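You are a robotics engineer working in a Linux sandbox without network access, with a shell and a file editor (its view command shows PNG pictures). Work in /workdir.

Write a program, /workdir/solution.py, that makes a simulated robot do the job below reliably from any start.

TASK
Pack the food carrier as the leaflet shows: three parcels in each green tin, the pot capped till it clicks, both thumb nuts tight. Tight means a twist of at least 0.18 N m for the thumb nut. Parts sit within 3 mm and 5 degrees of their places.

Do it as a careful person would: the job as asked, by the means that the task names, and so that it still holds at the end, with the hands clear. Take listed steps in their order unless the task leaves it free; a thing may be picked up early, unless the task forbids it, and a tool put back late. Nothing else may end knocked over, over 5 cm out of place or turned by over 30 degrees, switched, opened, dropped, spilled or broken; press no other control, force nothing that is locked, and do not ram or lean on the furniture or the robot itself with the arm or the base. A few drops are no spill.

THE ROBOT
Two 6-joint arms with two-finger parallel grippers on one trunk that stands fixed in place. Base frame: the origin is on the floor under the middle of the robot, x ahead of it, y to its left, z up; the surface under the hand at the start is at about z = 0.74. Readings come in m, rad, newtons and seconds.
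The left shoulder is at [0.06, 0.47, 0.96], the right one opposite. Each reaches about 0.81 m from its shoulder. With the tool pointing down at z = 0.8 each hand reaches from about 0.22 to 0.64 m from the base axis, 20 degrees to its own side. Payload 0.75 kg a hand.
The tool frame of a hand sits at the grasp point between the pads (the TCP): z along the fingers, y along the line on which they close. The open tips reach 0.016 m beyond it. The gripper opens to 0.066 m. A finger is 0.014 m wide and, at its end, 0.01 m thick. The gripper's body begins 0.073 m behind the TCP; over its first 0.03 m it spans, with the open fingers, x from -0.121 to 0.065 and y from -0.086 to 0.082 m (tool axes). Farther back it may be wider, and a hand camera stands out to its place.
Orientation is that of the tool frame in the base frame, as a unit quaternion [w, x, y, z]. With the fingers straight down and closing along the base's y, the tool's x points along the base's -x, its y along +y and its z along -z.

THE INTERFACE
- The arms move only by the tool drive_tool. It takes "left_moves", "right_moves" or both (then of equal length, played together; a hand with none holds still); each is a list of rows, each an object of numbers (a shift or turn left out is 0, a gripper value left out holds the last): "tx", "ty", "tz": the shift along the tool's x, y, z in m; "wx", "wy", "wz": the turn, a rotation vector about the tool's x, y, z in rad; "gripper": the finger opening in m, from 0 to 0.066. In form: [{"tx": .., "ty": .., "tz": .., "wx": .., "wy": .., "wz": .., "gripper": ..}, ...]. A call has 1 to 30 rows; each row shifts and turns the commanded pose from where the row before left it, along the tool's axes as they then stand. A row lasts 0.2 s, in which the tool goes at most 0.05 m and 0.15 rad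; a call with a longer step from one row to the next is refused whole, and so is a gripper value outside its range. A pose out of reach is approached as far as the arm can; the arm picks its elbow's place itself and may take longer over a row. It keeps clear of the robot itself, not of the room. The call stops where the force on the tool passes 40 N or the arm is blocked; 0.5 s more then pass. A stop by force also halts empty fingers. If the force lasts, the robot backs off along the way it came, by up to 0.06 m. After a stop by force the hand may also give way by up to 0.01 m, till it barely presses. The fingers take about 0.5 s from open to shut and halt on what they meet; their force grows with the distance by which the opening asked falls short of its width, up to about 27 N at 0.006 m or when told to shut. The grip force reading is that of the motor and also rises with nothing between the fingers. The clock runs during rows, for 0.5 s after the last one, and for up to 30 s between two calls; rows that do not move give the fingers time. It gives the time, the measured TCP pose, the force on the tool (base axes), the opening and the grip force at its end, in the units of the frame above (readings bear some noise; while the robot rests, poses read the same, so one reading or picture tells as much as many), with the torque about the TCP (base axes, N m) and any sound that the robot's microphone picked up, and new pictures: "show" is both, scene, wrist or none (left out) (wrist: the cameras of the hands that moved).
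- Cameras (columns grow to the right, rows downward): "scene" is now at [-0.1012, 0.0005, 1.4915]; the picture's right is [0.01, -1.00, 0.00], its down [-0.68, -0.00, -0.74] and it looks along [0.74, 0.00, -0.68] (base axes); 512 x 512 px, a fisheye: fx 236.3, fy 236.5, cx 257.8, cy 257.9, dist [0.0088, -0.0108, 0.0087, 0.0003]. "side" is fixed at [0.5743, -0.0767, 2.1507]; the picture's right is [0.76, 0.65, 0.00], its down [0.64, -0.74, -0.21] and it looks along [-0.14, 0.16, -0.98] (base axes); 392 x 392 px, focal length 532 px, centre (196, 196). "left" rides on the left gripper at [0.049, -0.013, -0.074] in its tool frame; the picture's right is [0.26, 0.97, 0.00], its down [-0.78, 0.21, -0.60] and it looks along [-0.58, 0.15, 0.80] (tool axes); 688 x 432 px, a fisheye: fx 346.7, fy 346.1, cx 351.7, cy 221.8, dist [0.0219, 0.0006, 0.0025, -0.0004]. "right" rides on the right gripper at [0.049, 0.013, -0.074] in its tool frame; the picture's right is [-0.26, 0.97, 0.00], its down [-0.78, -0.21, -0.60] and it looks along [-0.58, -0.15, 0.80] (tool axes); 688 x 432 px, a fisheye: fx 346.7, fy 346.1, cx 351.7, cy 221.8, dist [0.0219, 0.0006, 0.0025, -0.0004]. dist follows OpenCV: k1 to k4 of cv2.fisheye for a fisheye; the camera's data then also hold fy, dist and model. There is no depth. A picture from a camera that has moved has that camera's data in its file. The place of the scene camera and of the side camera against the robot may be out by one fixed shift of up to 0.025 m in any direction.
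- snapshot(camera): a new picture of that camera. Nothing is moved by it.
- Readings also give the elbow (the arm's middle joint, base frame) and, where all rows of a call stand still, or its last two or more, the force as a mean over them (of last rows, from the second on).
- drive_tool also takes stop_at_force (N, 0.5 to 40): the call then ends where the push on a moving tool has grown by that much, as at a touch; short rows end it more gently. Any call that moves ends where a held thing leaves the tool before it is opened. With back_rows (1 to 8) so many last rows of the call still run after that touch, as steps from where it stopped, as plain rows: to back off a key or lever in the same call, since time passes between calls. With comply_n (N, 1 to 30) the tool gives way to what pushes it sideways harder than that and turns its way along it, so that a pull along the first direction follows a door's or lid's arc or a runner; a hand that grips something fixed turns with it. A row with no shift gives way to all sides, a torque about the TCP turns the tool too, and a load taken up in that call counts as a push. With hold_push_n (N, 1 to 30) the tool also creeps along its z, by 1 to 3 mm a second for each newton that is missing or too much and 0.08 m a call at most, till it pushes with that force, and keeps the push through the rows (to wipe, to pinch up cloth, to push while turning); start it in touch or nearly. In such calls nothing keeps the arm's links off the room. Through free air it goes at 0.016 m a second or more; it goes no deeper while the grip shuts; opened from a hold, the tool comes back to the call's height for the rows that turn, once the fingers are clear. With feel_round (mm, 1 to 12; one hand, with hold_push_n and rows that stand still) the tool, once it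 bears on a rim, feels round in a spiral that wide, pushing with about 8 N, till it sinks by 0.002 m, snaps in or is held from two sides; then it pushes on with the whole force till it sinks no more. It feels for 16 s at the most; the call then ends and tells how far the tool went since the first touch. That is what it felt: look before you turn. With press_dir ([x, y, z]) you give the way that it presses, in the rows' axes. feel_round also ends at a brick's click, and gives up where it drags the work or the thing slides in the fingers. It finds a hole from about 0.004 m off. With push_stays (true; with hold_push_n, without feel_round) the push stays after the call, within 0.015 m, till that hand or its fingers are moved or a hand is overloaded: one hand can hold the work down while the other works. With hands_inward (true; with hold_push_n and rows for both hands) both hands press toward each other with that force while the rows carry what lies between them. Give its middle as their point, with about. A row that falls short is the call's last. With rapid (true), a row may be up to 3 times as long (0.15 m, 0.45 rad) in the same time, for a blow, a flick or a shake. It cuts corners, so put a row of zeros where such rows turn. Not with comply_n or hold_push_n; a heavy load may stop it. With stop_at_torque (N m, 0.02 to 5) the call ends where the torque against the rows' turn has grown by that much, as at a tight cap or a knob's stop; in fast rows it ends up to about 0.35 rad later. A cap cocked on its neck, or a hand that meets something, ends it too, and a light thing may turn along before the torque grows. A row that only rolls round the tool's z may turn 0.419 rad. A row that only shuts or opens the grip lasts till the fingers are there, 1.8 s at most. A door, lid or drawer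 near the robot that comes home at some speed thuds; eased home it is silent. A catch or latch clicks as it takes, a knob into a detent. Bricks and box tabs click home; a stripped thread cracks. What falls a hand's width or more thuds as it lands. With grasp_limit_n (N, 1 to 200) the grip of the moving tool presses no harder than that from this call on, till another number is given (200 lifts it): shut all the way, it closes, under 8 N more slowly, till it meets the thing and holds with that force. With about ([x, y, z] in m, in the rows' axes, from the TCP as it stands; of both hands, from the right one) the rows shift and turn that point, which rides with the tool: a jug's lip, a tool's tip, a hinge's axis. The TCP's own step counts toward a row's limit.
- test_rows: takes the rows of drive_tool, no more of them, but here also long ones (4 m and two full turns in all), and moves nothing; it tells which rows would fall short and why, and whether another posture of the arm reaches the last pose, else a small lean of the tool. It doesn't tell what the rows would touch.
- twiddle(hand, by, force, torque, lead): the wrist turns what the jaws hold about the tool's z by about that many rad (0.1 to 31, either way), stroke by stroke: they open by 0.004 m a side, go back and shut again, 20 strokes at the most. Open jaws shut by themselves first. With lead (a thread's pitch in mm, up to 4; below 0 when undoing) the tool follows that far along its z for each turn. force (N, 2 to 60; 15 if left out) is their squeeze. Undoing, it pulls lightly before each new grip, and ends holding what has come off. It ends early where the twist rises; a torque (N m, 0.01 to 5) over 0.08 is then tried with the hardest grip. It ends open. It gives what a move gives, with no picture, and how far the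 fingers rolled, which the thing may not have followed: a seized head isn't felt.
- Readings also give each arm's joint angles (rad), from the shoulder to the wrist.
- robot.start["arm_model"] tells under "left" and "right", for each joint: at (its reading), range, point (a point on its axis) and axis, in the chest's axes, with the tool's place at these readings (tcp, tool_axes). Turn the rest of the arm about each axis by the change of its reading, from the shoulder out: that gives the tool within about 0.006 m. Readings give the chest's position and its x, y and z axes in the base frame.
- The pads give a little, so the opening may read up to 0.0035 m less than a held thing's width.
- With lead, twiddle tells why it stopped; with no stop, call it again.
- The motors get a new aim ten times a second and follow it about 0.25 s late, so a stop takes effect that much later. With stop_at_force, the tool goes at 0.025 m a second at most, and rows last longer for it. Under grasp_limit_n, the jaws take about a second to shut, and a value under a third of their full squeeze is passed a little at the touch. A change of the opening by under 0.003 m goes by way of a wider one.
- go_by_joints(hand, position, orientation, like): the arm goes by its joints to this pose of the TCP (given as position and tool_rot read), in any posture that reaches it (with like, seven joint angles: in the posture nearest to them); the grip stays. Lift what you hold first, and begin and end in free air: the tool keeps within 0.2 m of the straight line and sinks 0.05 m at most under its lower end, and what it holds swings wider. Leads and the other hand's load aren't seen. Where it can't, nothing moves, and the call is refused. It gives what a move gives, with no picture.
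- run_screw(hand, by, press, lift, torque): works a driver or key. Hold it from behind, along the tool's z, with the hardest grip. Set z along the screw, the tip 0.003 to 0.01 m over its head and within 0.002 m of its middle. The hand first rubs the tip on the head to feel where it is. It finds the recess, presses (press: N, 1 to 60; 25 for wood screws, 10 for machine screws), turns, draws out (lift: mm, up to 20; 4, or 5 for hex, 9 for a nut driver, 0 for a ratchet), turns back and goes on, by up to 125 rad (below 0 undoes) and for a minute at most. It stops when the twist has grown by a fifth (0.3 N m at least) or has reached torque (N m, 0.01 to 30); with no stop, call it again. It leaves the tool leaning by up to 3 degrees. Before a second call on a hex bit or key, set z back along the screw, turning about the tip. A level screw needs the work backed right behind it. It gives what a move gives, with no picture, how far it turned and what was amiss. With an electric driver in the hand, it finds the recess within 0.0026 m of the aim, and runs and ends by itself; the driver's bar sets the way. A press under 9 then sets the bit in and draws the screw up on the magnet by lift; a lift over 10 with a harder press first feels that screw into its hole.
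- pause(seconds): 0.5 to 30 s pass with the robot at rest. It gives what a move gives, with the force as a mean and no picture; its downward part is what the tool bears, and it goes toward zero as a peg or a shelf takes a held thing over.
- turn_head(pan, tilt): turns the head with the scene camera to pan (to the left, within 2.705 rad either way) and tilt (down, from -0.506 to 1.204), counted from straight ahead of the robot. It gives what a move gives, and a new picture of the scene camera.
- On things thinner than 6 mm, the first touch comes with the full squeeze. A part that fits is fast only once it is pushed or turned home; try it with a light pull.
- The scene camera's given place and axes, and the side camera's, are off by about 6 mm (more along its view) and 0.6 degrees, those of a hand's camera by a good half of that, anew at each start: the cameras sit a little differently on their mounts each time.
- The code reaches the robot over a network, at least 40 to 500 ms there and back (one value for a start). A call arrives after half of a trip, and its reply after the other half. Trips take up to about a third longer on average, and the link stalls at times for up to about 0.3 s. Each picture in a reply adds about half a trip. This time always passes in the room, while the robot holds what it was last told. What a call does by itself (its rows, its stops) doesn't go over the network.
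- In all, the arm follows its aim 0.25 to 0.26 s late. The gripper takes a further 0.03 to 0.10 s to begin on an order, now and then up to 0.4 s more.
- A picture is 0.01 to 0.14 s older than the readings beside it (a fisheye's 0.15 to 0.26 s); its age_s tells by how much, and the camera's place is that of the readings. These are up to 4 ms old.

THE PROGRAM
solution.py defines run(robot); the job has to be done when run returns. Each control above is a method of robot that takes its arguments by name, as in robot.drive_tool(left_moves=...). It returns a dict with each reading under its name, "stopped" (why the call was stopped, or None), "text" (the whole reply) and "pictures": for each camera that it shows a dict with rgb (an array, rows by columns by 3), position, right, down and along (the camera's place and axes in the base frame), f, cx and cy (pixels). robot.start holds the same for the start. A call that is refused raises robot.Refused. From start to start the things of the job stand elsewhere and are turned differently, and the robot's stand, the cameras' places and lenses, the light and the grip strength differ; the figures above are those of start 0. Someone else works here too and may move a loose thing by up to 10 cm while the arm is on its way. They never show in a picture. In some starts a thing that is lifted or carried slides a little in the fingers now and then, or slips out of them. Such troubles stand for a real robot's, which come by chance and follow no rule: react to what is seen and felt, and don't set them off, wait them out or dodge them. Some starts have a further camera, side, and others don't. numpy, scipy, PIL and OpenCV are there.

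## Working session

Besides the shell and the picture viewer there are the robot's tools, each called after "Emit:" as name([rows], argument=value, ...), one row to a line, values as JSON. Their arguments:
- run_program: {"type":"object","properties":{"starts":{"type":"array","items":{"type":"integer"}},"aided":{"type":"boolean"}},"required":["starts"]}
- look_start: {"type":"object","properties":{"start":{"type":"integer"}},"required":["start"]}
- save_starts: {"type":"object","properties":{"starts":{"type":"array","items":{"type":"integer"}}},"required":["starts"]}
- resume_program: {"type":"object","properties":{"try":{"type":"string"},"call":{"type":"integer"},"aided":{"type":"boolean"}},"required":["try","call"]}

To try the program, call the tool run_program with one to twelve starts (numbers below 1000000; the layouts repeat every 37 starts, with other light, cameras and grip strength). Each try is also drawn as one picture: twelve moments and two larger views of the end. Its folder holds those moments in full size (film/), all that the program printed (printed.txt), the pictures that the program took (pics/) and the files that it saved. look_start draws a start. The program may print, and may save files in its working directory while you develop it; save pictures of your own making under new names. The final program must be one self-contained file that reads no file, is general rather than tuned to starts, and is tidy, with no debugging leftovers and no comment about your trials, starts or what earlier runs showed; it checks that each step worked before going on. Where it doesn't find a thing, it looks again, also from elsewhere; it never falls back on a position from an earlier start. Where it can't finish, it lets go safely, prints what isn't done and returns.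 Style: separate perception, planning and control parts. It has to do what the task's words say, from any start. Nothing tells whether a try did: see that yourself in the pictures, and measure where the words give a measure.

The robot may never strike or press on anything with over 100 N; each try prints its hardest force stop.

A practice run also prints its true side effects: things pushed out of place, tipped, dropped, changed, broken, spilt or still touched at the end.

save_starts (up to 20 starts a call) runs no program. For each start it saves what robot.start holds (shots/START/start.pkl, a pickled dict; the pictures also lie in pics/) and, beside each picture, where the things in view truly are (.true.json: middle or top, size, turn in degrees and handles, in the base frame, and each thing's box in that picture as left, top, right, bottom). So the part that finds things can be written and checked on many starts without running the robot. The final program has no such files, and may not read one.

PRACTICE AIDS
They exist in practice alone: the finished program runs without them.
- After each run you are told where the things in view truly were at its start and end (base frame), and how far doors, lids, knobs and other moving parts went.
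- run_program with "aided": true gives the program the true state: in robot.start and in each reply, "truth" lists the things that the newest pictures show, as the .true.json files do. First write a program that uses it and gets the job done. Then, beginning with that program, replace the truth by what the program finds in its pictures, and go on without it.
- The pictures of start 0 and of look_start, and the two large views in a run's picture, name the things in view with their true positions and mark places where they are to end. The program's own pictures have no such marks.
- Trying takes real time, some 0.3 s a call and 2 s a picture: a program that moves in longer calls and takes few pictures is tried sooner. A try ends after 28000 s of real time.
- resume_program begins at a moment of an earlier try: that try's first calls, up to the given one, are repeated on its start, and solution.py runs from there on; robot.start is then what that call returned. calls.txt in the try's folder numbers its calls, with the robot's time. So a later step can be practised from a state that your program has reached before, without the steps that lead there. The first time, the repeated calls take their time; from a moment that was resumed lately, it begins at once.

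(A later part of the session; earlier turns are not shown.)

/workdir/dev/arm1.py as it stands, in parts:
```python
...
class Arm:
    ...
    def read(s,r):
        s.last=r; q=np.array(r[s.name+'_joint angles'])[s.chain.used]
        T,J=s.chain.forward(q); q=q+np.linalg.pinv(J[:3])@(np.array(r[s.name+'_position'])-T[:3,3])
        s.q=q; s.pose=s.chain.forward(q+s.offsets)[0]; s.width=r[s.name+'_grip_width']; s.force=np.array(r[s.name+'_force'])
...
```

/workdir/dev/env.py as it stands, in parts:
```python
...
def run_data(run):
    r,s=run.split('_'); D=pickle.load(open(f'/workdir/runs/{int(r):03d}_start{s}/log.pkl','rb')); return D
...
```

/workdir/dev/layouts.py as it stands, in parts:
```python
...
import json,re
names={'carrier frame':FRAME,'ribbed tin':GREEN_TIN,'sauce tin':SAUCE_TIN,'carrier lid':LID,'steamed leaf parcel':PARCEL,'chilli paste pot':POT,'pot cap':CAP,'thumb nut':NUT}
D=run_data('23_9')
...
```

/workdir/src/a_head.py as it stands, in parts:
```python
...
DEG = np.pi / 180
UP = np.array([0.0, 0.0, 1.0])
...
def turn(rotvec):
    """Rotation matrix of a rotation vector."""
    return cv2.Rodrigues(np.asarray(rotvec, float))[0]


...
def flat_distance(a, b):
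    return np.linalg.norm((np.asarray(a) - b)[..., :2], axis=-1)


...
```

```bash
cd /workdir && cat dev/misfits.py; ls runs/024_start10; for s in 10 15 9 33; do echo "== $s"; grep -E "TROUBLE|pull|slid |packed" runs/024_start$s/notes.txt | cut -c1-200; done
```

```text
# true misfit of each packed part against what the program measured
exec(open('/workdir/dev/env.py').read())
import re
for run in sys.argv[1:]:
    D=run_data(run); r,s=run.split('_'); print('==',run)
    for line in open(f'/workdir/runs/{int(r):03d}_start{s}/notes.txt'):
        m=re.match(r' *(\d+) packed parcel \[(.*?)\].*\[(.*?)\]\s*$',line)
        if not m: continue
        i=int(m[1]); p=np.array(m[2].split(),float)*MM; T=truth_at(D,i)
        if not T: continue
        par=min([t for t in T if 'parcel' in t['name'] and 'tray' not in t['name']],key=lambda t:np.linalg.norm(t['centre']-p-UP*0.0085))
        tin=min([t for t in T if t['name']=='ribbed tin'],key=lambda t:np.linalg.norm(t['centre']-p-UP*0.015))
        R=turn(UP*tin['yaw']*DEG); d=(np.array(par['centre'])-tin['centre'])@R*1e3; lane=round(d[1]/35); d[1]-=35*lane
        est=np.array(m[3].split(),float); e=est[:3]@R
        print(i,lane,'true',d[:2],f"z{d[2]:.1f} yaw {wrapped(par['yaw']-tin['yaw'],180):.1f} tilt {par['tilt']}  | est",e[:2],est[5], '<<<' if np.hypot(*d[:2])>2.3 or par['tilt']>2 else '')
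calls.txt
film
film.png
log.pkl
notes.txt
pics
printed.txt
solution.py
== 10
 81 packed green tin [374.2 321.3 747.2] yaw -88.2 tilt 0.1 err [-0.7  2.3  0.2] yaw -0.2 truetilt 0 [-0.2 -0.   0.6 -0.   0.1 -0.1]
109 packed parcel [372.1 321.7 751.8] yaw 92.1 tilt 0.1 err [-0.9  1.7  0.3] yaw 0.1 truetilt 0 [-1.4  0.4  0.1  0.  -0.  -0. ]
132 packed parcel [338.3 319.3 752. ] yaw 91.6 tilt 0.2 err [-0.6  2.3  0.5] yaw 0.6 truetilt 0 [ 0.9 -0.8  0.1  0.  -0.   0.2]
158 packed parcel [408.  322.4 751.8] yaw 91.4 tilt 0.2 err [0.  2.4 0.3] yaw 0.4 truetilt 0 [ 1.4  0.3  0.1 -0.  -0.  -0.1]
186 packed green tin [372.2 321.3 785.2] yaw 91.5 tilt 0.3 err [-0.7  2.3  0.2] yaw 0.5 truetilt 0 [-0.1  0.4  0.5 -0.2  0.2  0.1]
209 packed parcel [371.8 321.7 789.8] yaw 91.4 tilt 0.2 err [-1.2  1.7  0.3] yaw 0.4 truetilt 0 [ 0.   0.4  0.1  0.1 -0.  -0.1]
239 packed parcel [409.6 325.4 789.6] yaw -88.0 tilt 0.3 err [0.7 2.4 0.1] yaw -0.0 truetilt 0 [ 3.   3.1 -0.   0.  -0.   0.2]
247 slid parcel [409.6 325.4 789.6] yaw -88.0 tilt 0.3 err [2.7 6.4 0.1] yaw -0.0 truetilt 0 [-3.7 -3.9  0.3]
251 packed parcel [406.1 321.4 789.6] yaw -88.0 tilt 0.3 err [0.2 2.4 0.1] yaw 0.0 truetilt 0 [-0.7 -0.3  0.1  0.  -0.   0.3]
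251 pull parcel right [-95.8 -72.2  -0. ] None
265 slid parcel [640.9 -34.6 739.9] yaw 95.0 tilt 0.0 err [ 5.9  6.4 -0.6] yaw -0.0 truetilt 0 [-95.4 -73.    1.2]
271 pull parcel right [ -86.2 -110.3   -0. ] None
283 slid parcel [635.5 -38.9 739.7] yaw 95.9 tilt 0.1 err [30.5 40.1 -0.8] yaw 0.9 truetilt 0 [ -86.  -111.3    2.5]
339 packed parcel [337.2 319.1 790.1] yaw 91.3 tilt 0.3 err [-0.8  2.1  0.6] yaw 0.3 truetilt 0 [ 1.4 -0.7  0.   0.   0.  -0. ]
367 packed yellow tin [371.3 320.  823.1] yaw 91.2 tilt 0.1 err [-0.7  2.1  0.1] yaw 0.2 truetilt 0 [-0.2 -0.4  0.3 -0.1 -0.1 -0.1]
390 packed pot [371.5 321.1 826.9] yaw -43.8 tilt 0.2 err [-0.6  2.2 -0.1] yaw -9.8 truetilt 0 [ 0.2  0.7 -0.7 -0.1 -0.2  0.1]
435 packed cap [370.4 321.2 846.7] yaw -118.8 tilt 2.1 err [-1.6  2.3 -0.3] yaw -10.8 truetilt 0 [-0.9  0.2  1.4 -1.9  0.2 -0.1]
444 packed cap [371.2 321.2 845.8] yaw -118.7 tilt 0.7 err [-0.8  2.3 -0.2] yaw -10.7 truetilt 0 [-0.7  0.2  0.6 -0.6  0.1 -0.1]
475 packed lid [371.3 320.9 861.5] yaw -88.6 tilt 0.1 err [-0.6  1.9  0.5] yaw 0.4 truetilt 0 [-0.2  0.6  0.7  0.   0.   0.1]
== 15
 80 packed green tin [374.3 267.1 747.3] yaw -78.5 tilt 0.4 err [ 4.5 -1.8  0.3] yaw -0.5 truetilt 0 [ 0.4 -0.2  0.8 -0.2  0.4  0. ]
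111 packed parcel [373.9 267.1 751.5] yaw 100.9 tilt 0.4 err [ 5.  -1.9 -0. ] yaw -0.1 truetilt 0 [-0.6 -0.2 -0.1 -0.   0.  -0.6]
138 packed parcel [337.9 259.8 751.9] yaw -78.2 tilt 0.4 err [ 4.  -2.2  0.4] yaw -0.2 truetilt 0 [-0.1 -0.4  0.1  0.   0.   0.2]
168 packed parcel [410.6 272.7 751.1] yaw -78.6 tilt 0.4 err [ 5.7 -2.3 -0.4] yaw 0.4 truetilt 0 [ 0.7 -1.5 -0.1  0.   0.   0.1]
196 packed green tin [375.5 266.6 785.2] yaw -78.7 tilt 0.1 err [ 4.5 -2.3  0.2] yaw 0.3 truetilt 0 [ 0.6 -0.4  0.8 -0.1  0.1  0. ]
196 pull parcel right [-152.2  -49.3   -0. ] None
211 slid parcel [661.2 -79.5 740. ] yaw 102.3 tilt 0.0 err [ 9.2 -2.5 -0.5] yaw -0.7 truetilt 0 [-153.6  -49.1    3.8]
217 pull parcel right [-133.1  -43.3   -0. ] None
230 slid parcel [654.7 -81.3 739.9] yaw 102.9 tilt 0.0 err [ 4.7 -3.3 -0.6] yaw -0.1 truetilt 0 [-133.7  -42.8    1.9]
236 pull parcel right [-133.1  -43.5   -0. ] None
244 slid parcel [652.3 -82.1 739.9] yaw 102.8 tilt 0.0 err [ 3.3 -4.1 -0.6] yaw -0.2 truetilt 0 [-133.4  -43.4    0.5]
250 pull parcel right [-133.1  -43.5   -0. ] None
265 slid parcel [651.7 -82.4 739.9] yaw 102.8 tilt 0.0 err [ 2.7 -4.4 -0.6] yaw -0.2 truetilt 0 [-133.2  -43.4    3.8]
271 pull parcel right [-133.1  -43.5   -0. ] None
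283 slid parcel [651.1 -82.7 739.9] yaw 103.2 tilt 0.0 err [ 4.1 -3.7 -0.6] yaw 0.2 truetilt 0 [-134.1  -44.     3.7]
289 TROUBLE the parcel is out of reach
296 pull parcel right [-133.   -43.6   -0. ] None
311 slid parcel [649.3 -83.4 740. ] yaw 102.9 tilt 0.0 err [10.3 -1.4 -0.5] yaw -1.1 truetilt 0 [-133.2  -43.3    0.5]
317 pull parcel right [-133.   -43.8   -0. ] None
331 slid parcel [642.  -86.8 740. ] yaw 103.0 tilt 0.1  [-132.9  -43.6    0.5]
385 packed parcel [374.6 267.2 789.5] yaw 100.8 tilt 0.1 err [ 4.7 -1.8  0. ] yaw -0.2 truetilt 0 [-0.9  0.3 -0.1 -0.   0.  -0.6]
431 packed parcel [339.8 260.5 789.9] yaw -79.2 tilt 0.1 err [ 4.8 -1.5  0.4] yaw -0.2 truetilt 0 [ 1.   0.4  0.   0.   0.  -0.2]
431 pull parcel right [-127.4  -58.    -0. ] None
445 slid parcel [ 699.9 -177.8  739.9] yaw 132.4 tilt 0.1 err [ 1.9 -4.8 -0.6] yaw -0.6 truetilt 0 [-128.6  -58.6    3.2]
451 pull parcel right [-127.4  -58.    -0. ] None
465 slid parcel [ 699.4 -177.8  739.9] yaw 132.4 tilt 0.0 err [ 2.4 -3.8 -0.6] yaw 0.4 truetilt 0 [-127.6  -57.9    3.2]
471 pull parcel right [-127.5  -57.9   -0. ] None
485 slid parcel [ 698.8 -178.1  739.9] yaw 132.6 tilt 0.0 err [11.8 -0.1 -0.6] yaw -0.4 truetilt 0 [-127.4  -58.     3.9]
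491 pull parcel right [-127.4  -58.1   -0. ] None
502 slid parcel [ 688.1 -182.4  739.9] yaw 132.4 tilt 0.0 err [ 6.1 -2.4 -0.6] yaw 0.4 truetilt 0 [-127.4  -59.1    2.7]
508 pull parcel right [-109.2  -49.7   -0. ] None
524 slid parcel [ 683.7 -184.6  739.9] yaw 132.2 tilt 0.0 err [31.7 10.4 -0.6] yaw 0.2 truetilt 0 [-110.   -49.7    1.3]
530 TROUBLE the parcel is out of reach
539 pull parcel right [-91.1 -41.3  -0. ] 12.96
555 slid parcel [ 653.2 -199.4  740.1] yaw 131.7 tilt 0.0 err [ 4.2 -3.4 -0.4] yaw -0.3 truetilt 0 [-92.1 -40.7   1.8]
607 packed parcel [409.5 273.7 789.5] yaw 100.8 tilt 0.1 err [ 4.5 -2.3 -0. ] yaw -0.2 truetilt 0 [-1.1  0.3 -0.  -0.  -0.  -0.1]
635 packed yellow tin [374.8 267.3 822.9] yaw 101.0 tilt 0.1 err [ 4.8 -1.7 -0.1] yaw -0.0 truetilt 0 [-0.6  0.6  0.5 -0.1  0.   0.1]
650 TROUBLE the pot has slipped out of the fingers
683 packed pot [374.1 267.5 826.2] yaw 101.0 tilt 0.2 err [ 5.  -1.5 -0.8] yaw -16.0 truetilt 0 [-0.7  0.1 -1.5  0.1 -0.2  0.1]
728 packed cap [373.7 267.4 846.9] yaw -4.1 tilt 2.8 err [ 4.8 -2.4 -0.1] yaw -70.1 truetilt 0 [-0.6  0.1  2.4 -2.3  1.9  0. ]
736 packed cap [373.5 267.8 845.3] yaw -4.1 tilt 0.9 err [ 4.6 -2.2 -0.7] yaw -70.1 truetilt 0 [-0.6  0.3  0.8 -0.9  0.3 -0.2]
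767 packed lid [375.9 266.7 861.8] yaw -79.0 tilt 0.0 err [ 4.9 -2.3  0.8] yaw 0.0 truetilt 0 [0.3 0.1 1.1 0.  0.1 0.2]
984 TROUBLE the thumb nut is not where it was
1047 TROUBLE the thumb nut does not get tight
== 9
 80 packed green tin [329.5 106.  746.8] yaw -84.9 tilt 0.5 err [ 4.6 -0.9 -0.2] yaw 0.1 truetilt 0 [ 0.3  0.3  0.4 -0.2  0.4 -0.1]
127 packed parcel [329.  106.2 751.1] yaw -85.4 tilt 0.5 err [ 4.1 -0.7 -0.4] yaw -0.4 truetilt 0 [-0.6  0.3 -0.   0.   0.  -0.5]
137 TROUBLE the parcel has slipped out of the fingers
174 packed parcel [295.9  99.7 751.6] yaw 95.1 tilt 0.4 err [ 4.9 -1.3  0.1] yaw 0.1 truetilt 0 [ 0.8 -2.7  0.   0.  -0.  -0.1]
181 slid parcel [295.9  99.7 751.6] yaw 95.1 tilt 0.4 err [ 4.9 -3.3  0.1] yaw 0.1 truetilt 0 [-0.9  2.5 -0.1]
185 packed parcel [295.6 101.6 751.5] yaw 94.9 tilt 0.4 err [ 4.7 -1.4  0. ] yaw -0.1 truetilt 0 [ 0.3 -0.7 -0.   0.  -0.  -0.3]
229 packed parcel [366.2 108.9 750.9] yaw 94.6 tilt 0.4 err [ 5.3 -1.  -0.6] yaw -0.4 truetilt 0 [ 1.3  0.2 -0.1  0.  -0.  -0.7]
259 packed green tin [329.3 105.  784.9] yaw 95.5 tilt 0.2 err [ 4.4 -1.  -0.1] yaw -0.5 truetilt 0 [-0.1 -0.7  0.6 -0.1  0.1  0.3]
304 packed parcel [328.2 104.3 789.2] yaw 96.3 tilt 0.2 err [ 4.2 -1.7 -0.3] yaw -0.7 truetilt 0 [-0.3 -1.  -0.1 -0.   0.   1. ]
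351 packed parcel [366.3 107.8 789.1] yaw 96.4 tilt 0.1 err [ 5.3 -1.1 -0.4] yaw 0.4 truetilt 0 [ 1.2 -0.8 -0.1  0.  -0.   1.3]
398 packed parcel [295.3 101.6 789.4] yaw 94.9 tilt 0.1 err [ 5.3 -1.4 -0.1] yaw -0.1 truetilt 0 [ 1.1 -0.6  0.   0.  -0.  -0.2]
427 packed yellow tin [330.1 106.2 822.6] yaw -85.1 tilt 0.1 err [ 5.1 -0.8 -0.4] yaw -0.1 truetilt 0 [ 0.2  0.6  0.3  0.  -0.  -0.2]
477 packed pot [329.9 107.1 825.4] yaw 49.9 tilt 0.5 err [ 4.8 -0.9 -1.6] yaw -35.1 truetilt 0 [ 0.1  0.7 -1.8  0.2 -0.4  0.1]
524 packed cap [329.2 106.9 846. ] yaw 4.9 tilt 2.2 err [ 4.2 -0.9 -1.1] yaw 72.9 truetilt 0 [-0.5 -0.2  2.1 -2.4  0.4 -0. ]
533 packed cap [329.3 107.1 844.8] yaw 4.9 tilt 0.9 err [ 4.3 -0.8 -1.2] yaw 72.9 truetilt 0 [-0.6  0.2  0.9 -1.   0.5 -0. ]
586 packed lid [329.7 105.  861.3] yaw 95.3 tilt 0.2 err [ 4.7 -1.   0.3] yaw 0.3 truetilt 0 [-0.  -0.5  0.7  0.2 -0.   0.2]
826 TROUBLE the thumb nut does not get tight
== 33
 85 packed green tin [348.5 266.  746.8] yaw -89.9 tilt 0.2 err [ 1.5 -3.  -0.2] yaw 0.1 truetilt 0 [ 0.4 -0.8  0.4 -0.2  0.1  0.1]
126 packed parcel [347.9 265.5 751.3] yaw -89.6 tilt 0.2 err [ 1.9 -3.5 -0.2] yaw -0.6 truetilt 0 [-0.6 -0.3  0.   0.   0.   0.4]
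153 packed parcel [312.3 265.4 751.5] yaw 90.0 tilt 0.2 err [ 2.3 -3.6  0. ] yaw -1.0 truetilt 0 [ 1.3 -1.1  0.1  0.   0.   0.1]
160 TROUBLE the parcel is not where it was
193 packed parcel [381.5 264.8 751.4] yaw -89.7 tilt 0.2 err [ 1.5 -4.2 -0.1] yaw 0.3 truetilt 0 [ 0.9 -1.2  0.1 -0.  -0.   0.4]
224 packed green tin [347.6 266.4 785.1] yaw -90.1 tilt 0.2 err [ 1.6 -3.6  0.1] yaw -0.1 truetilt 0 [ 0.7 -0.1  0.6 -0.3 -0.1  0. ]
273 packed parcel [346.3 266.9 789.5] yaw -90.1 tilt 0.2 err [ 2.2 -4.   0. ] yaw -0.1 truetilt 0 [-1.   0.6  0.  -0.   0.   0. ]
317 packed parcel [311.6 266.3 789.6] yaw 89.3 tilt 0.2 err [ 2.6 -3.6  0.1] yaw -0.7 truetilt 0 [ 1.1  0.   0.1  0.  -0.  -0.5]
363 packed parcel [381.5 265.9 789.6] yaw 89.6 tilt 0.2 err [ 2.5 -4.   0.1] yaw -0.4 truetilt 0 [-1.1  0.1  0.1  0.   0.  -0.2]
394 packed yellow tin [347.1 266.1 822.8] yaw -90.1 tilt 0.2 err [ 2.  -3.9 -0.2] yaw -0.1 truetilt 0 [ 0.2 -0.   0.4 -0.2 -0.1  0.1]
441 packed pot [347.3 266.2 826.4] yaw 59.9 tilt 0.2 err [ 2.2 -3.8 -0.6] yaw 71.9 truetilt 0 [ 0.4 -0.  -0.9  0.1 -0.1  0.1]
486 packed cap [348.  265.6 846.8] yaw -0.2 tilt 2.6 err [ 2.1 -3.2 -0.2] yaw -37.2 truetilt 0 [ 0.7 -0.5  1.9 -2.4  0.9 -0.1]
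497 packed cap [347.9 265.  845.3] yaw -0.0 tilt 0.7 err [ 1.9 -4.  -0.7] yaw -37.0 truetilt 0 [ 0.3 -0.7  0.4 -0.6  0.5  0.2]
528 packed lid [347.2 265.5 861.4] yaw -90.4 tilt 0.2 err [ 2.2 -3.5  0.4] yaw -0.4 truetilt 0 [ 0.6 -0.4  0.8 -0.2  0.1 -0.1]
772 TROUBLE the thumb nut does not get tight
```

```bash
cd /workdir && sed -n '/checkpoint step 13/,$p' runs/024_start9/notes.txt | grep -vE "^ *[0-9]+ +(fit|slide|test|rods)" | grep -E "j6|checkpoint|TROUBLE| nut nut|frame" | cut -c1-220
```

```text
586 == checkpoint step 13 t  cpu 96.47
625 base frame [329.5 105.4 739.5] yaw 95.1 tilt 0.0 err [ 4.5 -1.6 -0.5] yaw 0.1 truetilt 0
627 base frame [329.5 105.5 739.5] yaw 95.1 tilt 0.0 err [ 4.5 -1.5 -0.5] yaw 0.1 truetilt 0
632    j6 -82.28 tq 65.15 sq 18.10 ame[325, 107, 809]y-85t0 lid[325, 106, 883]y-85t0 nut[332, 28, 879]y164t0
639    j6 -148.68 tq 72.06 sq 18.40 ame[325, 107, 809]y-85t0 lid[325, 107, 883]y-85t0 nut[331, 28, 879]y-137t0
646    j6 -148.68 tq 34.13 sq 16.90 ame[325, 106, 809]y-85t0 lid[325, 106, 883]y-85t0 nut[331, 28, 878]y-68t0
653    j6 40.11 tq 54.26 sq 19.30 ame[324, 107, 809]y-85t0 lid[325, 107, 883]y-85t0 nut[331, 28, 878]y-176t0
662 == checkpoint step 14 t 1354.40 cpu 103.69
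665 frame frame [329.5 105.5 739.4] yaw 94.5 tilt 0.0 err [ 5.4 -0.5 -0.6] yaw -0.5 truetilt 0
665 == checkpoint step 15 t  cpu 104.29
702 base frame [329.3 105.2 739.3] yaw 94.5 tilt 0.0 err [ 5.2 -0.8 -0.7] yaw -0.5 truetilt 0
704 base frame [329.8 105.2 739.4] yaw 94.5 tilt 0.0 err [ 5.7 -0.8 -0.6] yaw -0.5 truetilt 0
709    j6 -123.13 tq 126.73 sq 18.60 ame[324, 106, 809]y-85t0 lid[325, 106, 883]y-85t0 nut[331, 28, 877]y-175t0 nut[318, 185, 879]y57t0
716    j6 -148.68 tq 32.83 sq 18.80 ame[324, 107, 809]y-85t0 lid[325, 107, 883]y-85t0 nut[331, 29, 877]y-175t0 nut[318, 186, 879]y123t0
723    j6 -148.68 tq 28.13 sq 17.20 ame[324, 107, 809]y-85t0 lid[324, 107, 883]y-85t0 nut[331, 29, 877]y-175t0 nut[318, 186, 878]y-167t0
730    j6 -148.80 tq 88.43 sq 18.60 ame[324, 107, 809]y-85t0 lid[325, 107, 883]y-85t0 nut[331, 29, 877]y-175t0 nut[318, 186, 877]y-101t0
736    j6 -148.80 tq 52.65 sq 19.10 ame[324, 108, 809]y-84t0 lid[324, 108, 883]y-84t0 nut[331, 30, 877]y-174t0 nut[316, 187, 876]y-38t0
743    j6 -148.68 tq 73.47 sq 19.10 ame[323, 109, 809]y-84t0 lid[323, 109, 883]y-83t0 nut[332, 30, 877]y-174t0 nut[314, 187, 875]y24t0
750    j6 -148.63 tq 119.32 sq 18.80 ame[323, 109, 809]y-84t0 lid[323, 109, 883]y-83t0 nut[332, 31, 877]y-174t0 nut[314, 188, 874]y88t0
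757    j6 -148.11 tq 140.56 sq 17.50 ame[322, 111, 809]y-83t0 lid[323, 111, 885]y-83t1 nut[332, 32, 877]y-173t0 nut[313, 189, 874]y159t0
764    j6 119.29 tq -222.02 sq 18.10 ame[323, 111, 809]y-83t0 lid[323, 112, 885]y-83t1 nut[332, 33, 877]y-173t0 nut[313, 189, 874]y139t0
768 == checkpoint step 16 t 1588.90 cpu 111.27
771 frame frame [327.3 109.9 739.5] yaw 96.9 tilt 0.0 err [ 4.2 -1.1 -0.5] yaw -0.1 truetilt 0
781    j6 -0.52 tq -55.89 sq 19.10 ame[322, 111, 809]y-84t0 lid[322, 111, 884]y-83t1 nut[331, 33, 877]y52t0 nut[313, 190, 874]y139t0
788    j6 52.48 tq 100.86 sq 25.80 ame[322, 111, 809]y-84t0 lid[322, 112, 884]y-84t1 nut[331, 33, 877]y-45t0 nut[313, 190, 874]y139t0
795    j6 52.43 tq 115.85 sq 25.70 ame[322, 111, 809]y-84t0 lid[321, 111, 884]y-84t1 nut[331, 33, 877]y-141t0 nut[313, 190, 874]y139t0
801    j6 52.31 tq 88.76 sq 25.00 ame[322, 111, 809]y-84t0 lid[321, 112, 884]y-84t1 nut[330, 33, 877]y123t0 nut[313, 190, 874]y139t0
808    j6 52.20 tq 29.39 sq 25.60 ame[322, 111, 809]y-84t0 lid[321, 112, 884]y-84t1 nut[330, 33, 876]y26t0 nut[313, 190, 874]y139t0
814    j6 52.08 tq 72.18 sq 25.40 ame[321, 112, 809]y-84t0 lid[321, 112, 884]y-84t1 nut[329, 33, 876]y-71t0 nut[313, 190, 873]y139t0
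821    j6 52.31 tq 104.36 sq 26.00 ame[321, 112, 809]y-84t0 lid[320, 112, 884]y-85t1 nut[329, 33, 876]y-167t0 nut[313, 191, 873]y139t1
826    j6 52.08 tq 65.28 sq 25.40 ame[321, 112, 809]y-84t0 lid[320, 112, 884]y-85t1 nut[328, 33, 876]y97t0 nut[313, 191, 874]y138t0
826 TROUBLE the thumb nut does not get tight
832 frame frame [325.1 110.2 739.5] yaw 95.2 tilt 0.0 err [ 4.  -0.8 -0.5] yaw 0.2 truetilt 0
835 frame frame [325.3 110.6 739.6] yaw 95.0 tilt 0.0 err [ 4.3 -0.4 -0.4] yaw 0.0 truetilt 0
846    j6 51.91 tq 45.21 sq 25.10 ame[321, 111, 809]y-84t0 lid[320, 111, 883]y-85t0 nut[329, 33, 875]y-1t0 nut[313, 190, 874]y139t0
853    j6 52.31 tq 142.45 sq 25.30 ame[320, 112, 809]y-85t0 lid[320, 112, 884]y-85t1 nut[327, 33, 875]y-96t0 nut[313, 191, 874]y138t1
860    j6 52.20 tq 130.04 sq 25.80 ame[320, 111, 809]y-85t0 lid[319, 111, 883]y-85t0 nut[326, 33, 875]y169t0 nut[313, 190, 874]y138t0
867    j6 52.83 tq 199.38 sq 25.20 ame[319, 111, 809]y-86t0 lid[319, 111, 883]y-86t0 nut[325, 32, 874]y74t0 nut[313, 190, 874]y137t0
874    j6 62.40 tq -222.99 sq 23.30 ame[318, 112, 809]y-87t0 lid[318, 111, 883]y-87t0 nut[323, 33, 874]y0t0 nut[314, 191, 874]y136t0
881    j6 124.22 tq -253.19 sq 22.50 ame[319, 111, 809]y-86t0 lid[318, 111, 883]y-86t0 nut[324, 32, 874]y-10t0 nut[313, 190, 874]y137t0
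888    j6 100.50 tq 316.96 sq 26.40 ame[318, 111, 809]y-86t0 lid[318, 111, 883]y-87t0 nut[323, 32, 874]y-19t0 nut[313, 190, 874]y137t0
892 == checkpoint step 17 t 1841.50 cpu 116.59
895 frame frame [322.5 109.9 739.5] yaw 93.4 tilt 0.0 err [ 4.5 -1.1 -0.5] yaw -0.6 truetilt 0
906    j6 143.12 tq -52.97 sq 27.60 ame[319, 111, 809]y-87t0 lid[318, 111, 883]y-87t0 nut[323, 32, 874]y-19t0 nut[314, 190, 874]y136t0
913    j6 148.22 tq -21.04 sq 26.50 ame[318, 111, 809]y-86t0 lid[318, 111, 883]y-87t0 nut[323, 32, 874]y-19t0 nut[313, 190, 874]y137t0
920    j6 99.81 tq 347.28 sq 27.90 ame[318, 111, 809]y-86t0 lid[318, 111, 883]y-87t0 nut[323, 32, 874]y-19t0 nut[313, 190, 874]y137t0
```

```bash
cd /workdir && export OMP_NUM_THREADS=1; cat dev/env.py | head -60; cat > dev/drift.py <<'EOF'
exec(open('/workdir/dev/env.py').read())
for run in sys.argv[1:]:
    D=run_data(run); last=None; print('==',run)
    for i,(n,k,r) in enumerate(D['log']):
        T=r.get('truth')
        if not T: continue
        fr=[t for t in T if t['name']=='carrier frame']
        if not fr: continue
        fr=fr[0]; R=turn(UP*fr['yaw']*DEG)
        P=sorted([tuple(np.round((np.array(t['centre'])-fr['centre'])@R*1e3,0)) for t in T if t['name']=='steamed leaf parcel' and flat_distance(t['centre'],fr['centre'])<0.06 and 0.79<t['centre'][2]<0.805],key=lambda p:p[1])
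        if len(P)>=1 and (last is None or len(last)!=len(P) or np.abs(np.subtract(P,last)).max()>1): print(i,n,[list(map(int,p)) for p in P]); last=P
EOF
python3 dev/drift.py 24_9 24_15 24_10 24_33
```

```text
# loads the whole program offline
import glob,sys
__name__='prog'
for f in ['src/a_head.py','src/b_dims.py','src/k_chain.py','src/c_pictures.py','src/d_outlines.py','src/e_fit.py','src/f_detect.py']+sorted(glob.glob('/workdir/src/g_*.py'))+sorted(glob.glob('/workdir/src/[lmn]_*.py'))+['dev/hooks.py']:
    import types; sys.modules.setdefault('prog',types.ModuleType('prog'))
    exec(compile(open(f if f[0]=='/' else '/workdir/'+f).read(),f,'exec'))
def run_data(run):
    r,s=run.split('_'); D=pickle.load(open(f'/workdir/runs/{int(r):03d}_start{s}/log.pkl','rb')); return D
def job_at(D,call=None):
    k=max(D['saves']) if call is None else max([c for c in D['saves'] if c<=call] or [min(D['saves'])]); return thawed(D['saves'][k][1])
def pic(D,job,i):
    p=min(D['pics'],key=lambda p:abs(p['i']-i)); P=Picture(getattr(job,'hands',job).arms[p['h']].camera,cv2.imdecode(np.frombuffer(p['jpg'],np.uint8),1),p['joints'],p['opening']); P.i=p['i']; P.marks=[]; P.state=p.get('state'); return P
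def truth_at(D,i): return D['log'][i-D['base']][2].get('truth')
def sheet(ims,cols,name='a',sc=1):
    ims=list(ims); H=max(i.shape[0] for i in ims);W=max(i.shape[1] for i in ims)
    ims=[np.pad(i,((0,H-i.shape[0]),(0,W-i.shape[1]),(0,0))) for i in ims]
    while len(ims)%cols: ims.append(ims[0]*0)
    cv2.imwrite(f'/workdir/v/{name}.png',cv2.resize(np.vstack([np.hstack(ims[i:i+cols]) for i in range(0,len(ims),cols)]),None,fx=sc,fy=sc,interpolation=cv2.INTER_AREA))
def rect(P,placed,z,hx,hy,cell):
    x,y=np.mgrid[-hx:hx:cell,-hy:hy:cell]; c,_=P.sample(P.project(apply(placed,np.stack([x,y,0*x+z],-1)))); return np.clip(c*125,0,255).astype(np.uint8)[...,::-1].copy()
def shown(P,sc=1,crop=None):
    im=np.clip(P.rgb/P.white*125,0,255).astype(np.uint8)[...,::-1]; x0,y0,x1,y1=crop or (0,0,688,432); im=cv2.resize(np.ascontiguousarray(im[y0:y1,x0:x1]),None,fx=sc,fy=sc,interpolation=cv2.INTER_CUBIC if sc>1 else cv2.INTER_AREA)
    for uv,ok,vis in P.marks:
        for u,o,v in zip(uv,ok,vis):
            if np.abs(u).max()<3000: cv2.circle(im,tuple(int(z) for z in (u-(x0,y0)+.5)*sc*4-2),5,(0,255,0) if o else (0,0,255) if v else (255,120,0),-1,shift=2)
    cv2.putText(im,str(P.i),(4,14),0,.5,(255,0,255)); return im
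== 24_9
298 drive_tool [[2, 2, -6]]
300 drive_tool [[2, 0, -11]]
347 drive_tool [[1, 1, -11], [1, 36, -11]]
394 drive_tool [[2, -35, -11], [2, -2, -11], [1, 35, -11]]
640 drive_tool [[0, -35, -11], [1, -2, -11], [1, 34, -11]]
808 drive_tool [[3, -37, -11], [2, -2, -11], [2, 33, -11]]
813 drive_tool [[4, -37, -11], [4, -2, -11], [4, 33, -11]]
814 drive_tool [[6, -36, -11], [6, -2, -11], [6, 33, -11]]
874 drive_tool [[6, -36, -11], [7, -2, -11], [8, 33, -11]]
== 24_15
380 drive_tool [[0, 0, -8]]
381 drive_tool [[0, 0, -11]]
427 drive_tool [[0, -36, -11], [0, -2, -11]]
603 drive_tool [[0, -34, -11], [-1, 0, -11], [0, 35, -11]]
1033 drive_tool [[2, -34, -11], [0, 0, -11], [0, 34, -11]]
1040 drive_tool [[6, -35, -11], [3, 0, -11], [1, 35, -11]]
1047 drive_tool [[6, -35, -11], [6, -1, -11], [4, 34, -11]]
== 24_10
94 drive_tool [[2, -1, -6]]
145 drive_tool [[3, 34, -5]]
204 drive_tool [[-1, 1, -9]]
205 drive_tool [[-1, 0, -11]]
235 drive_tool [[-1, -2, -11], [-4, 36, -11]]
245 drive_tool [[-1, -2, -11], [-1, 35, -11]]
248 drive_tool [[-1, -2, -11], [0, 33, -11]]
335 drive_tool [[0, -35, -11], [-1, -2, -11], [0, 33, -11]]
628 drive_tool [[2, -34, -11], [0, -2, -11], [0, 34, -11]]
635 drive_tool [[0, -35, -11], [-1, -2, -11], [0, 33, -11]]
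677 drive_tool [[-2, -35, -11], [-3, -1, -11], [-1, 34, -11]]
690 drive_tool [[-2, -34, -11], [-3, 1, -11], [-1, 35, -11]]
691 drive_tool [[4, -35, -11], [2, -1, -11], [4, 34, -11]]
== 24_33
116 drive_tool [[4, 0, -5]]
268 drive_tool [[-1, -1, -10]]
313 drive_tool [[0, -36, -11], [0, -2, -11]]
359 drive_tool [[0, -34, -11], [0, 2, -11], [0, 34, -11]]
738 drive_tool [[2, -35, -11], [1, 1, -11], [0, 35, -11]]
```

```bash
cd /workdir && cat > dev/tl.py <<'EOF'
# timeline of calls with true carrier state
exec(open('/workdir/dev/env.py').read())
run,a,b=sys.argv[1],int(sys.argv[2]),int(sys.argv[3]); D=run_data(run)
for i in range(a,b):
    n,k,r=D['log'][i-D['base']]; T=r.get('truth') or []
    if n=='test_rows': continue
    rows=k.get('left_moves') or k.get('right_moves') or []; h='left' if 'left_moves' in k or n!='drive_tool' else 'right'
    s=' '.join(f'{q}={sum(x.get(q,0) for x in rows)*(1e3 if q[0]=="t" else 57.3):.1f}' for q in ('tx','ty','tz','wz') if abs(sum(x.get(q,0) for x in rows))>1e-4)
    g=[x['gripper'] for x in rows if 'gripper' in x]
    fr=[t for t in T if t['name']=='carrier frame']; o=''
    if fr:
        fr=fr[0]; R=turn(UP*fr['yaw']*DEG); o=f"fr{np.round(np.array(fr['centre'])*1e3,1)} y{fr['yaw']:.1f} t{fr['tilt']} "
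        for t in T:
            d=(np.array(t['centre'])-fr['centre'])@R*1e3
            if np.hypot(*d[:2])<100 and (t['name'] in('carrier lid','thumb nut') or (t['name'] in ('steamed leaf parcel',) and d[2]>-20 and abs(d[1])<15)): o+=f"{t['name'][-3:]}{np.round(d,1)} "
    print(i,n[:5],s,f'g{g[0]*1e3:.0f}' if g else '',{q[:9]:v for q,v in k.items() if 'moves' not in q and q!='camera'} or '','F',r.get(h+'_force',''),'w',r.get(h+'_grip_width',''),(r.get('stopped') or '')[:12],o)
EOF
export OMP_NUM_THREADS=1; python3 dev/tl.py 24_9 795 822; python3 dev/tl.py 24_10 665 695
```

```text
795 drive wz=97.4  {'stop_at_t': 0.21} F [5.8, -8.5, 0.0] w 0.0248  fr[322. 111. 809.] y-84.0 t0 cel[  0.8  -2.1 -11. ] lid[-0.1 -1.  75. ] nut[78.5  0.8 68. ] nut[-79.5  -0.7  65. ] 
796 drive  g32  F [1.2, -2.7, -2.2] w 0.0321  fr[322. 111. 809.] y-84.0 t0 cel[  0.8  -2.1 -11. ] lid[-0.1 -1.  75. ] nut[78.5  0.8 68. ] nut[-79.5  -0.7  65. ] 
797 drive tx=0.3 ty=0.6 tz=0.4   F [0.1, -2.7, -1.2] w 0.0321  fr[322. 111. 809.] y-84.0 t0 cel[  0.8  -2.1 -11. ] lid[-0.1 -1.  75. ] nut[78.5  0.8 68. ] nut[-79.5  -0.7  65. ] 
798 drive wz=-97.4   F [7.2, -10.9, 0.4] w 0.0321  fr[322. 111. 809.] y-84.0 t0 cel[  0.8  -2.1 -11. ] lid[-0.1 -1.  75. ] nut[78.5  0.8 68. ] nut[-79.5  -0.7  65. ] 
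799 snaps    F  w   fr[322. 111. 809.] y-84.0 t0 cel[  0.8  -2.1 -11. ] lid[-0.1 -1.  75. ] nut[78.5  0.8 68. ] nut[-79.5  -0.7  65. ] 
800 drive  g0 {'grasp_lim': 28} F [-3.1, 4.5, 0.1] w 0.0251  fr[322. 111. 809.] y-84.0 t0 cel[  0.8  -2.1 -11. ] lid[-0.1 -1.  75. ] nut[78.5  0.8 68. ] nut[-79.5  -0.7  65. ] 
801 drive wz=97.4  {'stop_at_t': 0.21} F [4.4, -7.0, 0.6] w 0.0251  fr[322. 111. 809.] y-84.0 t0 cel[  0.8  -2.1 -11. ] lid[-1.1 -0.9 75. ] nut[78.4 -0.2 68. ] nut[-79.5  -0.7  65. ] 
802 drive  g32  F [1.7, -1.7, -1.9] w 0.0319  fr[322. 111. 809.] y-84.0 t0 cel[  0.8  -2.1 -11. ] lid[-0.1 -1.  75. ] nut[78.4 -0.2 67. ] nut[-79.5  -0.7  65. ] 
803 drive tx=0.7 ty=0.2 tz=0.2   F [3.0, -4.1, -0.6] w 0.0319  fr[322. 111. 809.] y-84.0 t0 cel[  0.8  -2.1 -11. ] lid[-0.1 -1.  75. ] nut[78.4 -0.2 67. ] nut[-79.5  -0.7  65. ] 
804 drive wz=-97.4   F [3.3, -5.7, -0.9] w 0.0319  fr[322. 111. 809.] y-84.0 t0 cel[  0.8  -2.1 -11. ] lid[-0.1 -1.  75. ] nut[78.4 -0.2 67. ] nut[-79.5  -0.7  65. ] 
805 snaps    F  w   fr[322. 111. 809.] y-84.0 t0 cel[  0.8  -2.1 -11. ] lid[-0.1 -1.  75. ] nut[78.4 -0.2 67. ] nut[-79.5  -0.7  65. ] 
806 drive ty=0.8 tz=0.3   F [7.9, -12.6, 1.6] w 0.0319  fr[322. 111. 809.] y-84.0 t0 cel[  0.8  -2.1 -11. ] lid[-0.1 -1.  75. ] nut[78.4 -0.2 67. ] nut[-79.5  -0.7  65. ] 
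807 drive  g0 {'grasp_lim': 28} F [5.9, -8.9, 0.4] w 0.0243  fr[322. 111. 809.] y-84.0 t0 cel[  0.8  -2.1 -11. ] lid[-0.1 -1.  75. ] nut[78.4 -0.2 67. ] nut[-79.5  -0.7  65. ] 
808 drive wz=97.4  {'stop_at_t': 0.21} F [4.5, -7.9, -0.6] w 0.0243  fr[322. 111. 809.] y-84.0 t0 cel[  1.8  -2.2 -11. ] lid[-1.1 -0.9 75. ] nut[78.4 -0.2 67. ] nut[-79.5  -0.7  65. ] 
809 drive  g32  F [4.5, -8.2, -0.5] w 0.0321  fr[322. 111. 809.] y-84.0 t0 cel[  2.8  -2.3 -11. ] lid[-0.1 -1.  75. ] nut[78.4 -0.2 67. ] nut[-79.5  -0.7  65. ] 
810 drive wz=-97.4   F [-2.9, 4.0, -2.9] w 0.0321  fr[322. 111. 809.] y-84.0 t0 cel[  2.8  -2.3 -11. ] lid[-0.1 -1.  75. ] nut[78.4 -0.2 67. ] nut[-79.5  -0.7  65. ] 
811 snaps    F  w   fr[322. 111. 809.] y-84.0 t0 cel[  2.8  -2.3 -11. ] lid[-0.1 -1.  75. ] nut[78.4 -0.2 67. ] nut[-79.5  -0.7  65. ] 
812 drive tx=0.6 ty=0.2 tz=-0.2   F [-0.4, 0.8, -1.2] w 0.0321  fr[322. 111. 809.] y-84.0 t0 cel[  2.8  -2.3 -11. ] lid[-0.1 -1.  75. ] nut[78.4 -0.2 67. ] nut[-79.5  -0.7  65. ] 
813 drive  g0 {'grasp_lim': 28} F [-2.4, 3.9, -0.3] w 0.0246  fr[322. 111. 809.] y-84.0 t0 cel[  3.8  -2.4 -11. ] lid[-0.1 -1.  75. ] nut[78.4 -0.2 67. ] nut[-79.5  -0.7  65. ] 
814 drive wz=97.4  {'stop_at_t': 0.21} F [7.0, -9.1, -0.2] w 0.0246  fr[321. 112. 809.] y-84.0 t0 cel[  5.9  -1.6 -11. ] lid[ 0.  0. 75.] nut[79.4 -0.3 67. ] nut[-78.4   0.2  64. ] 
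815 drive  g32  F [5.1, -8.4, 0.0] w 0.0318  fr[321. 111. 809.] y-84.0 t0 cel[  4.9  -1.5 -11. ] lid[ 0.  0. 75.] nut[78.5  0.8 67. ] nut[-79.4   0.3  65. ] 
816 drive tx=0.9 tz=0.4   F [7.1, -11.8, 1.4] w 0.0318  fr[321. 111. 809.] y-84.0 t0 cel[  4.9  -1.5 -11. ] lid[ 0.  0. 75.] nut[78.5  0.8 67. ] nut[-79.4   0.3  65. ] 
817 drive wz=-97.4   F [2.5, -2.1, -0.3] w 0.0318  fr[321. 111. 809.] y-84.0 t0 cel[  4.9  -1.5 -11. ] lid[ 0.  0. 75.] nut[78.5  0.8 67. ] nut[-79.4   0.3  65. ] 
818 snaps    F  w   fr[321. 111. 809.] y-84.0 t0 cel[  4.9  -1.5 -11. ] lid[ 0.  0. 75.] nut[78.5  0.8 67. ] nut[-79.4   0.3  65. ] 
819 drive tx=0.5 ty=0.4 tz=-0.5   F [-0.8, 3.5, -2.3] w 0.0318  fr[321. 111. 809.] y-84.0 t0 cel[  4.9  -1.5 -11. ] lid[ 0.  0. 75.] nut[78.5  0.8 67. ] nut[-79.4   0.3  65. ] 
820 drive  g0 {'grasp_lim': 28} F [-3.2, 6.2, -0.4] w 0.0248  fr[321. 111. 809.] y-84.0 t0 cel[  4.9  -1.5 -11. ] lid[-1.   0.1 75. ] nut[78.4 -0.2 67. ] nut[-79.4   0.3  65. ] 
821 drive wz=97.4  {'stop_at_t': 0.21} F [2.9, -4.8, -0.5] w 0.0248  fr[321. 112. 809.] y-84.0 t0 cel[  5.8  -2.6 -11. ] lid[-0.1 -1.  75. ] nut[79.4 -0.3 67. ] nut[-79.4   0.3  64. ] 
665 drive tx=-27.2 ty=-69.0 tz=-1.8 wz=-14.5 g66  F [0.8, -0.1, 4.1] w 0.066  fr[368. 316. 809.] y-87.0 t0 cel[ -0.1  -2.  -11. ] lid[-1.   0.1 75. ] nut[-79.2  -0.9  65. ] nut[79.2  0.9 68. ] 
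666 snaps    F  w   fr[368. 316. 809.] y-87.0 t0 cel[ -0.1  -2.  -11. ] lid[-1.   0.1 75. ] nut[-79.2  -0.9  65. ] nut[79.2  0.9 68. ] 
668 drive tx=-12.8 ty=-86.1 tz=32.4 wz=38.6 g38  F [2.0, -0.7, 4.7] w 0.0384  fr[368. 316. 809.] y-87.0 t0 cel[ -0.1  -2.  -11. ] lid[-1.   0.1 75. ] nut[-79.2  -0.9  65. ] nut[79.2  0.9 68. ] 
669 snaps    F  w   fr[368. 316. 809.] y-87.0 t0 cel[ -0.1  -2.  -11. ] lid[-1.   0.1 75. ] nut[-79.2  -0.9  65. ] nut[79.2  0.9 68. ] 
670 drive tx=-0.6 ty=-0.9 tz=22.5 wz=-0.5   F [1.1, -1.1, 5.3] w 0.0384  fr[368. 316. 809.] y-87.0 t0 cel[ -0.1  -2.  -11. ] lid[-1.   0.1 75. ] nut[-79.2  -0.9  65. ] nut[79.2  0.9 68. ] 
671 drive  g32  F [2.7, -1.7, 3.9] w 0.0324  fr[368. 316. 809.] y-87.0 t0 cel[ -0.1  -2.  -11. ] lid[-1.   0.1 75. ] nut[-79.2  -0.9  65. ] nut[79.2  0.9 68. ] 
672 drive tx=-0.7 tz=0.6   F [-0.5, 1.3, 3.1] w 0.0324  fr[368. 316. 809.] y-87.0 t0 cel[ -0.1  -2.  -11. ] lid[-1.   0.1 75. ] nut[-79.2  -0.9  65. ] nut[79.2  0.9 68. ] 
673 drive wz=-150.4   F [-1.6, 1.8, 1.7] w 0.0324  fr[368. 316. 809.] y-87.0 t0 cel[ -0.1  -2.  -11. ] lid[-1.   0.1 75. ] nut[-79.2  -0.9  65. ] nut[79.2  0.9 68. ] 
674 snaps    F  w   fr[368. 316. 809.] y-87.0 t0 cel[ -0.1  -2.  -11. ] lid[-1.   0.1 75. ] nut[-79.2  -0.9  65. ] nut[79.2  0.9 68. ] 
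675 drive tx=0.4 ty=-1.0 tz=-0.9   F [-4.6, 2.7, 1.2] w 0.0324  fr[368. 316. 809.] y-87.0 t0 cel[ -0.1  -2.  -11. ] lid[-1.   0.1 75. ] nut[-79.2  -0.9  65. ] nut[79.2  0.9 68. ] 
676 drive  g0 {'grasp_lim': 20} F [-4.1, 2.8, 0.5] w 0.0249  fr[368. 316. 809.] y-87.0 t0 cel[ -0.1  -2.  -11. ] lid[-1.   0.1 75. ] nut[-78.1   0.1  65. ] nut[79.1 -0.1 68. ] 
677 drive wz=298.0  {'stop_at_t': 0.12} F [-2.1, 0.8, 2.6] w 0.0249  fr[368. 315. 809.] y-87.0 t0 cel[ -3.   -0.8 -11. ] lid[-1.1 -0.9 75. ] nut[-79.1   0.1  65. ] nut[79.  -1.1 67. ] 
678 drive  g32  F [-1.8, -1.5, 1.5] w 0.0318  fr[368. 315. 809.] y-87.0 t0 cel[ -3.    0.2 -11. ] lid[-1.1 -0.9 75. ] nut[-79.1   0.1  65. ] nut[79.  -1.1 67. ] 
679 drive tx=1.0 ty=-0.9 tz=-1.6   F [-3.7, 1.2, -1.4] w 0.0318  fr[368. 315. 809.] y-87.0 t0 cel[ -3.    0.2 -11. ] lid[-1.1 -0.9 75. ] nut[-79.1   0.1  65. ] nut[79.  -1.1 67. ] 
680 drive wz=-298.0   F [0.9, -0.1, 1.7] w 0.0318  fr[368. 315. 809.] y-87.0 t0 cel[ -3.    0.2 -11. ] lid[-1.1 -0.9 75. ] nut[-79.1   0.1  65. ] nut[79.  -1.1 67. ] 
681 snaps    F  w   fr[368. 315. 809.] y-87.0 t0 cel[ -3.    0.2 -11. ] lid[-1.1 -0.9 75. ] nut[-79.1   0.1  65. ] nut[79.  -1.1 67. ] 
682 drive tx=0.3 ty=1.5 tz=-0.8   F [-0.8, -0.6, -1.3] w 0.0318  fr[368. 315. 809.] y-87.0 t0 cel[ -3.    0.2 -11. ] lid[-1.1 -0.9 75. ] nut[-79.1   0.1  65. ] nut[79.  -1.1 67. ] 
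683 drive  g0 {'grasp_lim': 20} F [-0.9, -0.2, 0.4] w 0.0243  fr[368. 315. 809.] y-87.0 t0 cel[ -3.    0.2 -11. ] lid[-1.1 -0.9 75. ] nut[-79.1   0.1  65. ] nut[79.1 -0.1 67. ] 
684 drive wz=298.0  {'stop_at_t': 0.12} F [-1.0, 0.9, -0.8] w 0.0243  fr[368. 315. 809.] y-87.0 t0 cel[ -3.    0.2 -11. ] lid[-1.1 -0.9 74. ] nut[-79.1   0.1  65. ] nut[79.  -1.1 66. ] 
685 drive  g32  F [-0.3, -0.2, -2.7] w 0.032  fr[368. 315. 809.] y-87.0 t0 cel[ -3.    0.2 -11. ] lid[-1.1 -0.9 74. ] nut[-79.1   0.1  65. ] nut[79.  -1.1 66. ] 
686 drive tx=0.2 tz=-1.0   F [-0.2, 0.0, -1.9] w 0.032  fr[368. 315. 809.] y-87.0 t0 cel[ -3.    0.2 -11. ] lid[-1.1 -0.9 74. ] nut[-79.1   0.1  65. ] nut[79.  -1.1 66. ] 
687 drive wz=-298.0   F [2.0, -1.6, -0.5] w 0.032  fr[368. 315. 809.] y-87.0 t0 cel[ -3.    0.2 -11. ] lid[-1.1 -0.9 74. ] nut[-79.1   0.1  65. ] nut[79.  -1.1 66. ] 
688 snaps    F  w   fr[368. 315. 809.] y-87.0 t0 cel[ -3.    0.2 -11. ] lid[-1.1 -0.9 74. ] nut[-79.1   0.1  65. ] nut[79.  -1.1 66. ] 
689 drive tx=0.4 tz=-0.7   F [1.0, -0.4, -2.3] w 0.032  fr[368. 315. 809.] y-87.0 t0 cel[ -3.    0.2 -11. ] lid[-1.1 -0.9 74. ] nut[-79.1   0.1  65. ] nut[79.  -1.1 66. ] 
690 drive  g0 {'grasp_lim': 20} F [-2.1, 1.3, 0.2] w 0.0245  fr[367. 315. 809.] y-87.0 t0 cel[ -2.9   1.2 -11. ] lid[-1.   0.1 74. ] nut[-79.    1.1  65. ] nut[79.1 -0.1 66. ] 
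691 drive wz=298.0  {'stop_at_t': 0.12} F [2.7, -1.7, -0.2] w 0.024 stopped in r fr[367. 314. 809.] y-87.0 t0 cel[  1.9  -1.1 -11. ] lid[-1.   0.1 74. ] nut[-79.    1.1  65. ] nut[79.1 -0.1 65. ] 
692 drive  g32  F [-0.2, 0.2, 0.4] w 0.0322  fr[367. 314. 809.] y-87.0 t0 cel[  1.9  -1.1 -11. ] lid[-1.   0.1 74. ] nut[-79.    1.1  65. ] nut[79.1 -0.1 65. ] 
693 drive tx=1.6 ty=-0.9 tz=-0.3   F [0.7, -1.5, -0.9] w 0.0322  fr[367. 314. 809.] y-87.0 t0 cel[  1.9  -1.1 -11. ] lid[-1.   0.1 74. ] nut[-79.    1.1  65. ] nut[79.1 -0.1 65. ] 
694 drive wz=-278.9   F [-0.7, -0.4, 1.3] w 0.0322  fr[367. 314. 809.] y-87.0 t0 cel[  1.9  -1.1 -11. ] lid[-1.   0.1 74. ] nut[-79.    1.1  65. ] nut[79.1 -0.1 65. ] 
```

```bash
cd /workdir && export OMP_NUM_THREADS=1; ls runs | tr '\n' ' '; for d in runs/0*; do if grep -q "j6" $d/notes.txt 2>/dev/null; then echo -n "$d "; fi; done; echo; python3 dev/drift.py $(for d in runs/02[0-3]*; do if grep -q "j6" $d/notes.txt 2>/dev/null; then b=$(basename $d); echo $b | sed -E 's/^0*([0-9]+)_start/\1_/'; fi; done) 2>&1 | tail -60
```

```text
003_start0 004_start4 005_start0 006_start0 007_start0 007_start1 007_start2 008_start0 009_start0 009_start1 009_start10 009_start13 009_start16 009_start17 009_start19 009_start2 009_start4 009_start5 009_start7 009_start9 010_start0 010_start2 010_start4 011_start0 011_start4 012_start0 012_start13 012_start4 012_start7 013_start0 013_start13 013_start19 013_start7 014_start0 014_start13 014_start19 014_start4 015_start0 015_start13 015_start19 015_start4 016_start0 016_start13 017_start19 018_start0 018_start13 018_start19 018_start4 019_start0 020_start0 021_start0 022_start0 023_start10 023_start16 023_start2 023_start5 023_start7 023_start9 024_start10 024_start15 024_start33 024_start9 runs/019_start0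 runs/020_start0 runs/021_start0 runs/022_start0 runs/023_start16 runs/023_start7 runs/024_start10 runs/024_start15 runs/024_start33 runs/024_start9 
== 20_0
== 21_0
== 22_0
== 23_16
221 drive_tool [[0, 1, -8]]
222 drive_tool [[0, 0, -11]]
293 drive_tool [[1, -35, -11], [0, 0, -11]]
337 drive_tool [[1, -32, -11], [0, 2, -11], [1, 35, -11]]
702 drive_tool [[4, -34, -11], [2, 0, -11], [2, 34, -11]]
708 drive_tool [[5, -35, -11], [4, -1, -11], [4, 34, -11]]
709 drive_tool [[6, -34, -11], [7, -1, -11], [6, 34, -11]]
743 drive_tool [[5, -36, -11], [6, -1, -11], [5, 34, -11]]
766 drive_tool [[6, -34, -11], [7, 0, -11], [4, 35, -11]]
== 23_7
147 drive_tool [[7, -37, -5]]
214 drive_tool [[0, 0, -7]]
215 drive_tool [[0, 0, -11]]
270 drive_tool [[0, 0, -11], [-1, 36, -11]]
326 drive_tool [[0, -39, -11], [1, 6, -8], [-1, 36, -11]]
650 drive_tool [[1, -38, -11], [0, 4, -8], [-1, 35, -11]]
663 drive_tool [[1, -39, -11], [2, 3, -8], [-1, 35, -11]]
671 drive_tool [[1, -38, -11], [1, 1, -11], [-2, 35, -11]]
683 drive_tool [[0, -38, -11], [1, 2, -11], [0, 36, -11]]
713 drive_tool [[1, -39, -11], [1, 0, -11], [-1, 35, -11]]
740 drive_tool [[1, -39, -11], [2, 0, -11], [1, 35, -11]]
797 drive_tool [[2, -38, -11], [3, 2, -11], [1, 36, -11]]
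814 drive_tool [[2, -38, -11], [2, 0, -11], [1, 36, -11]]
```

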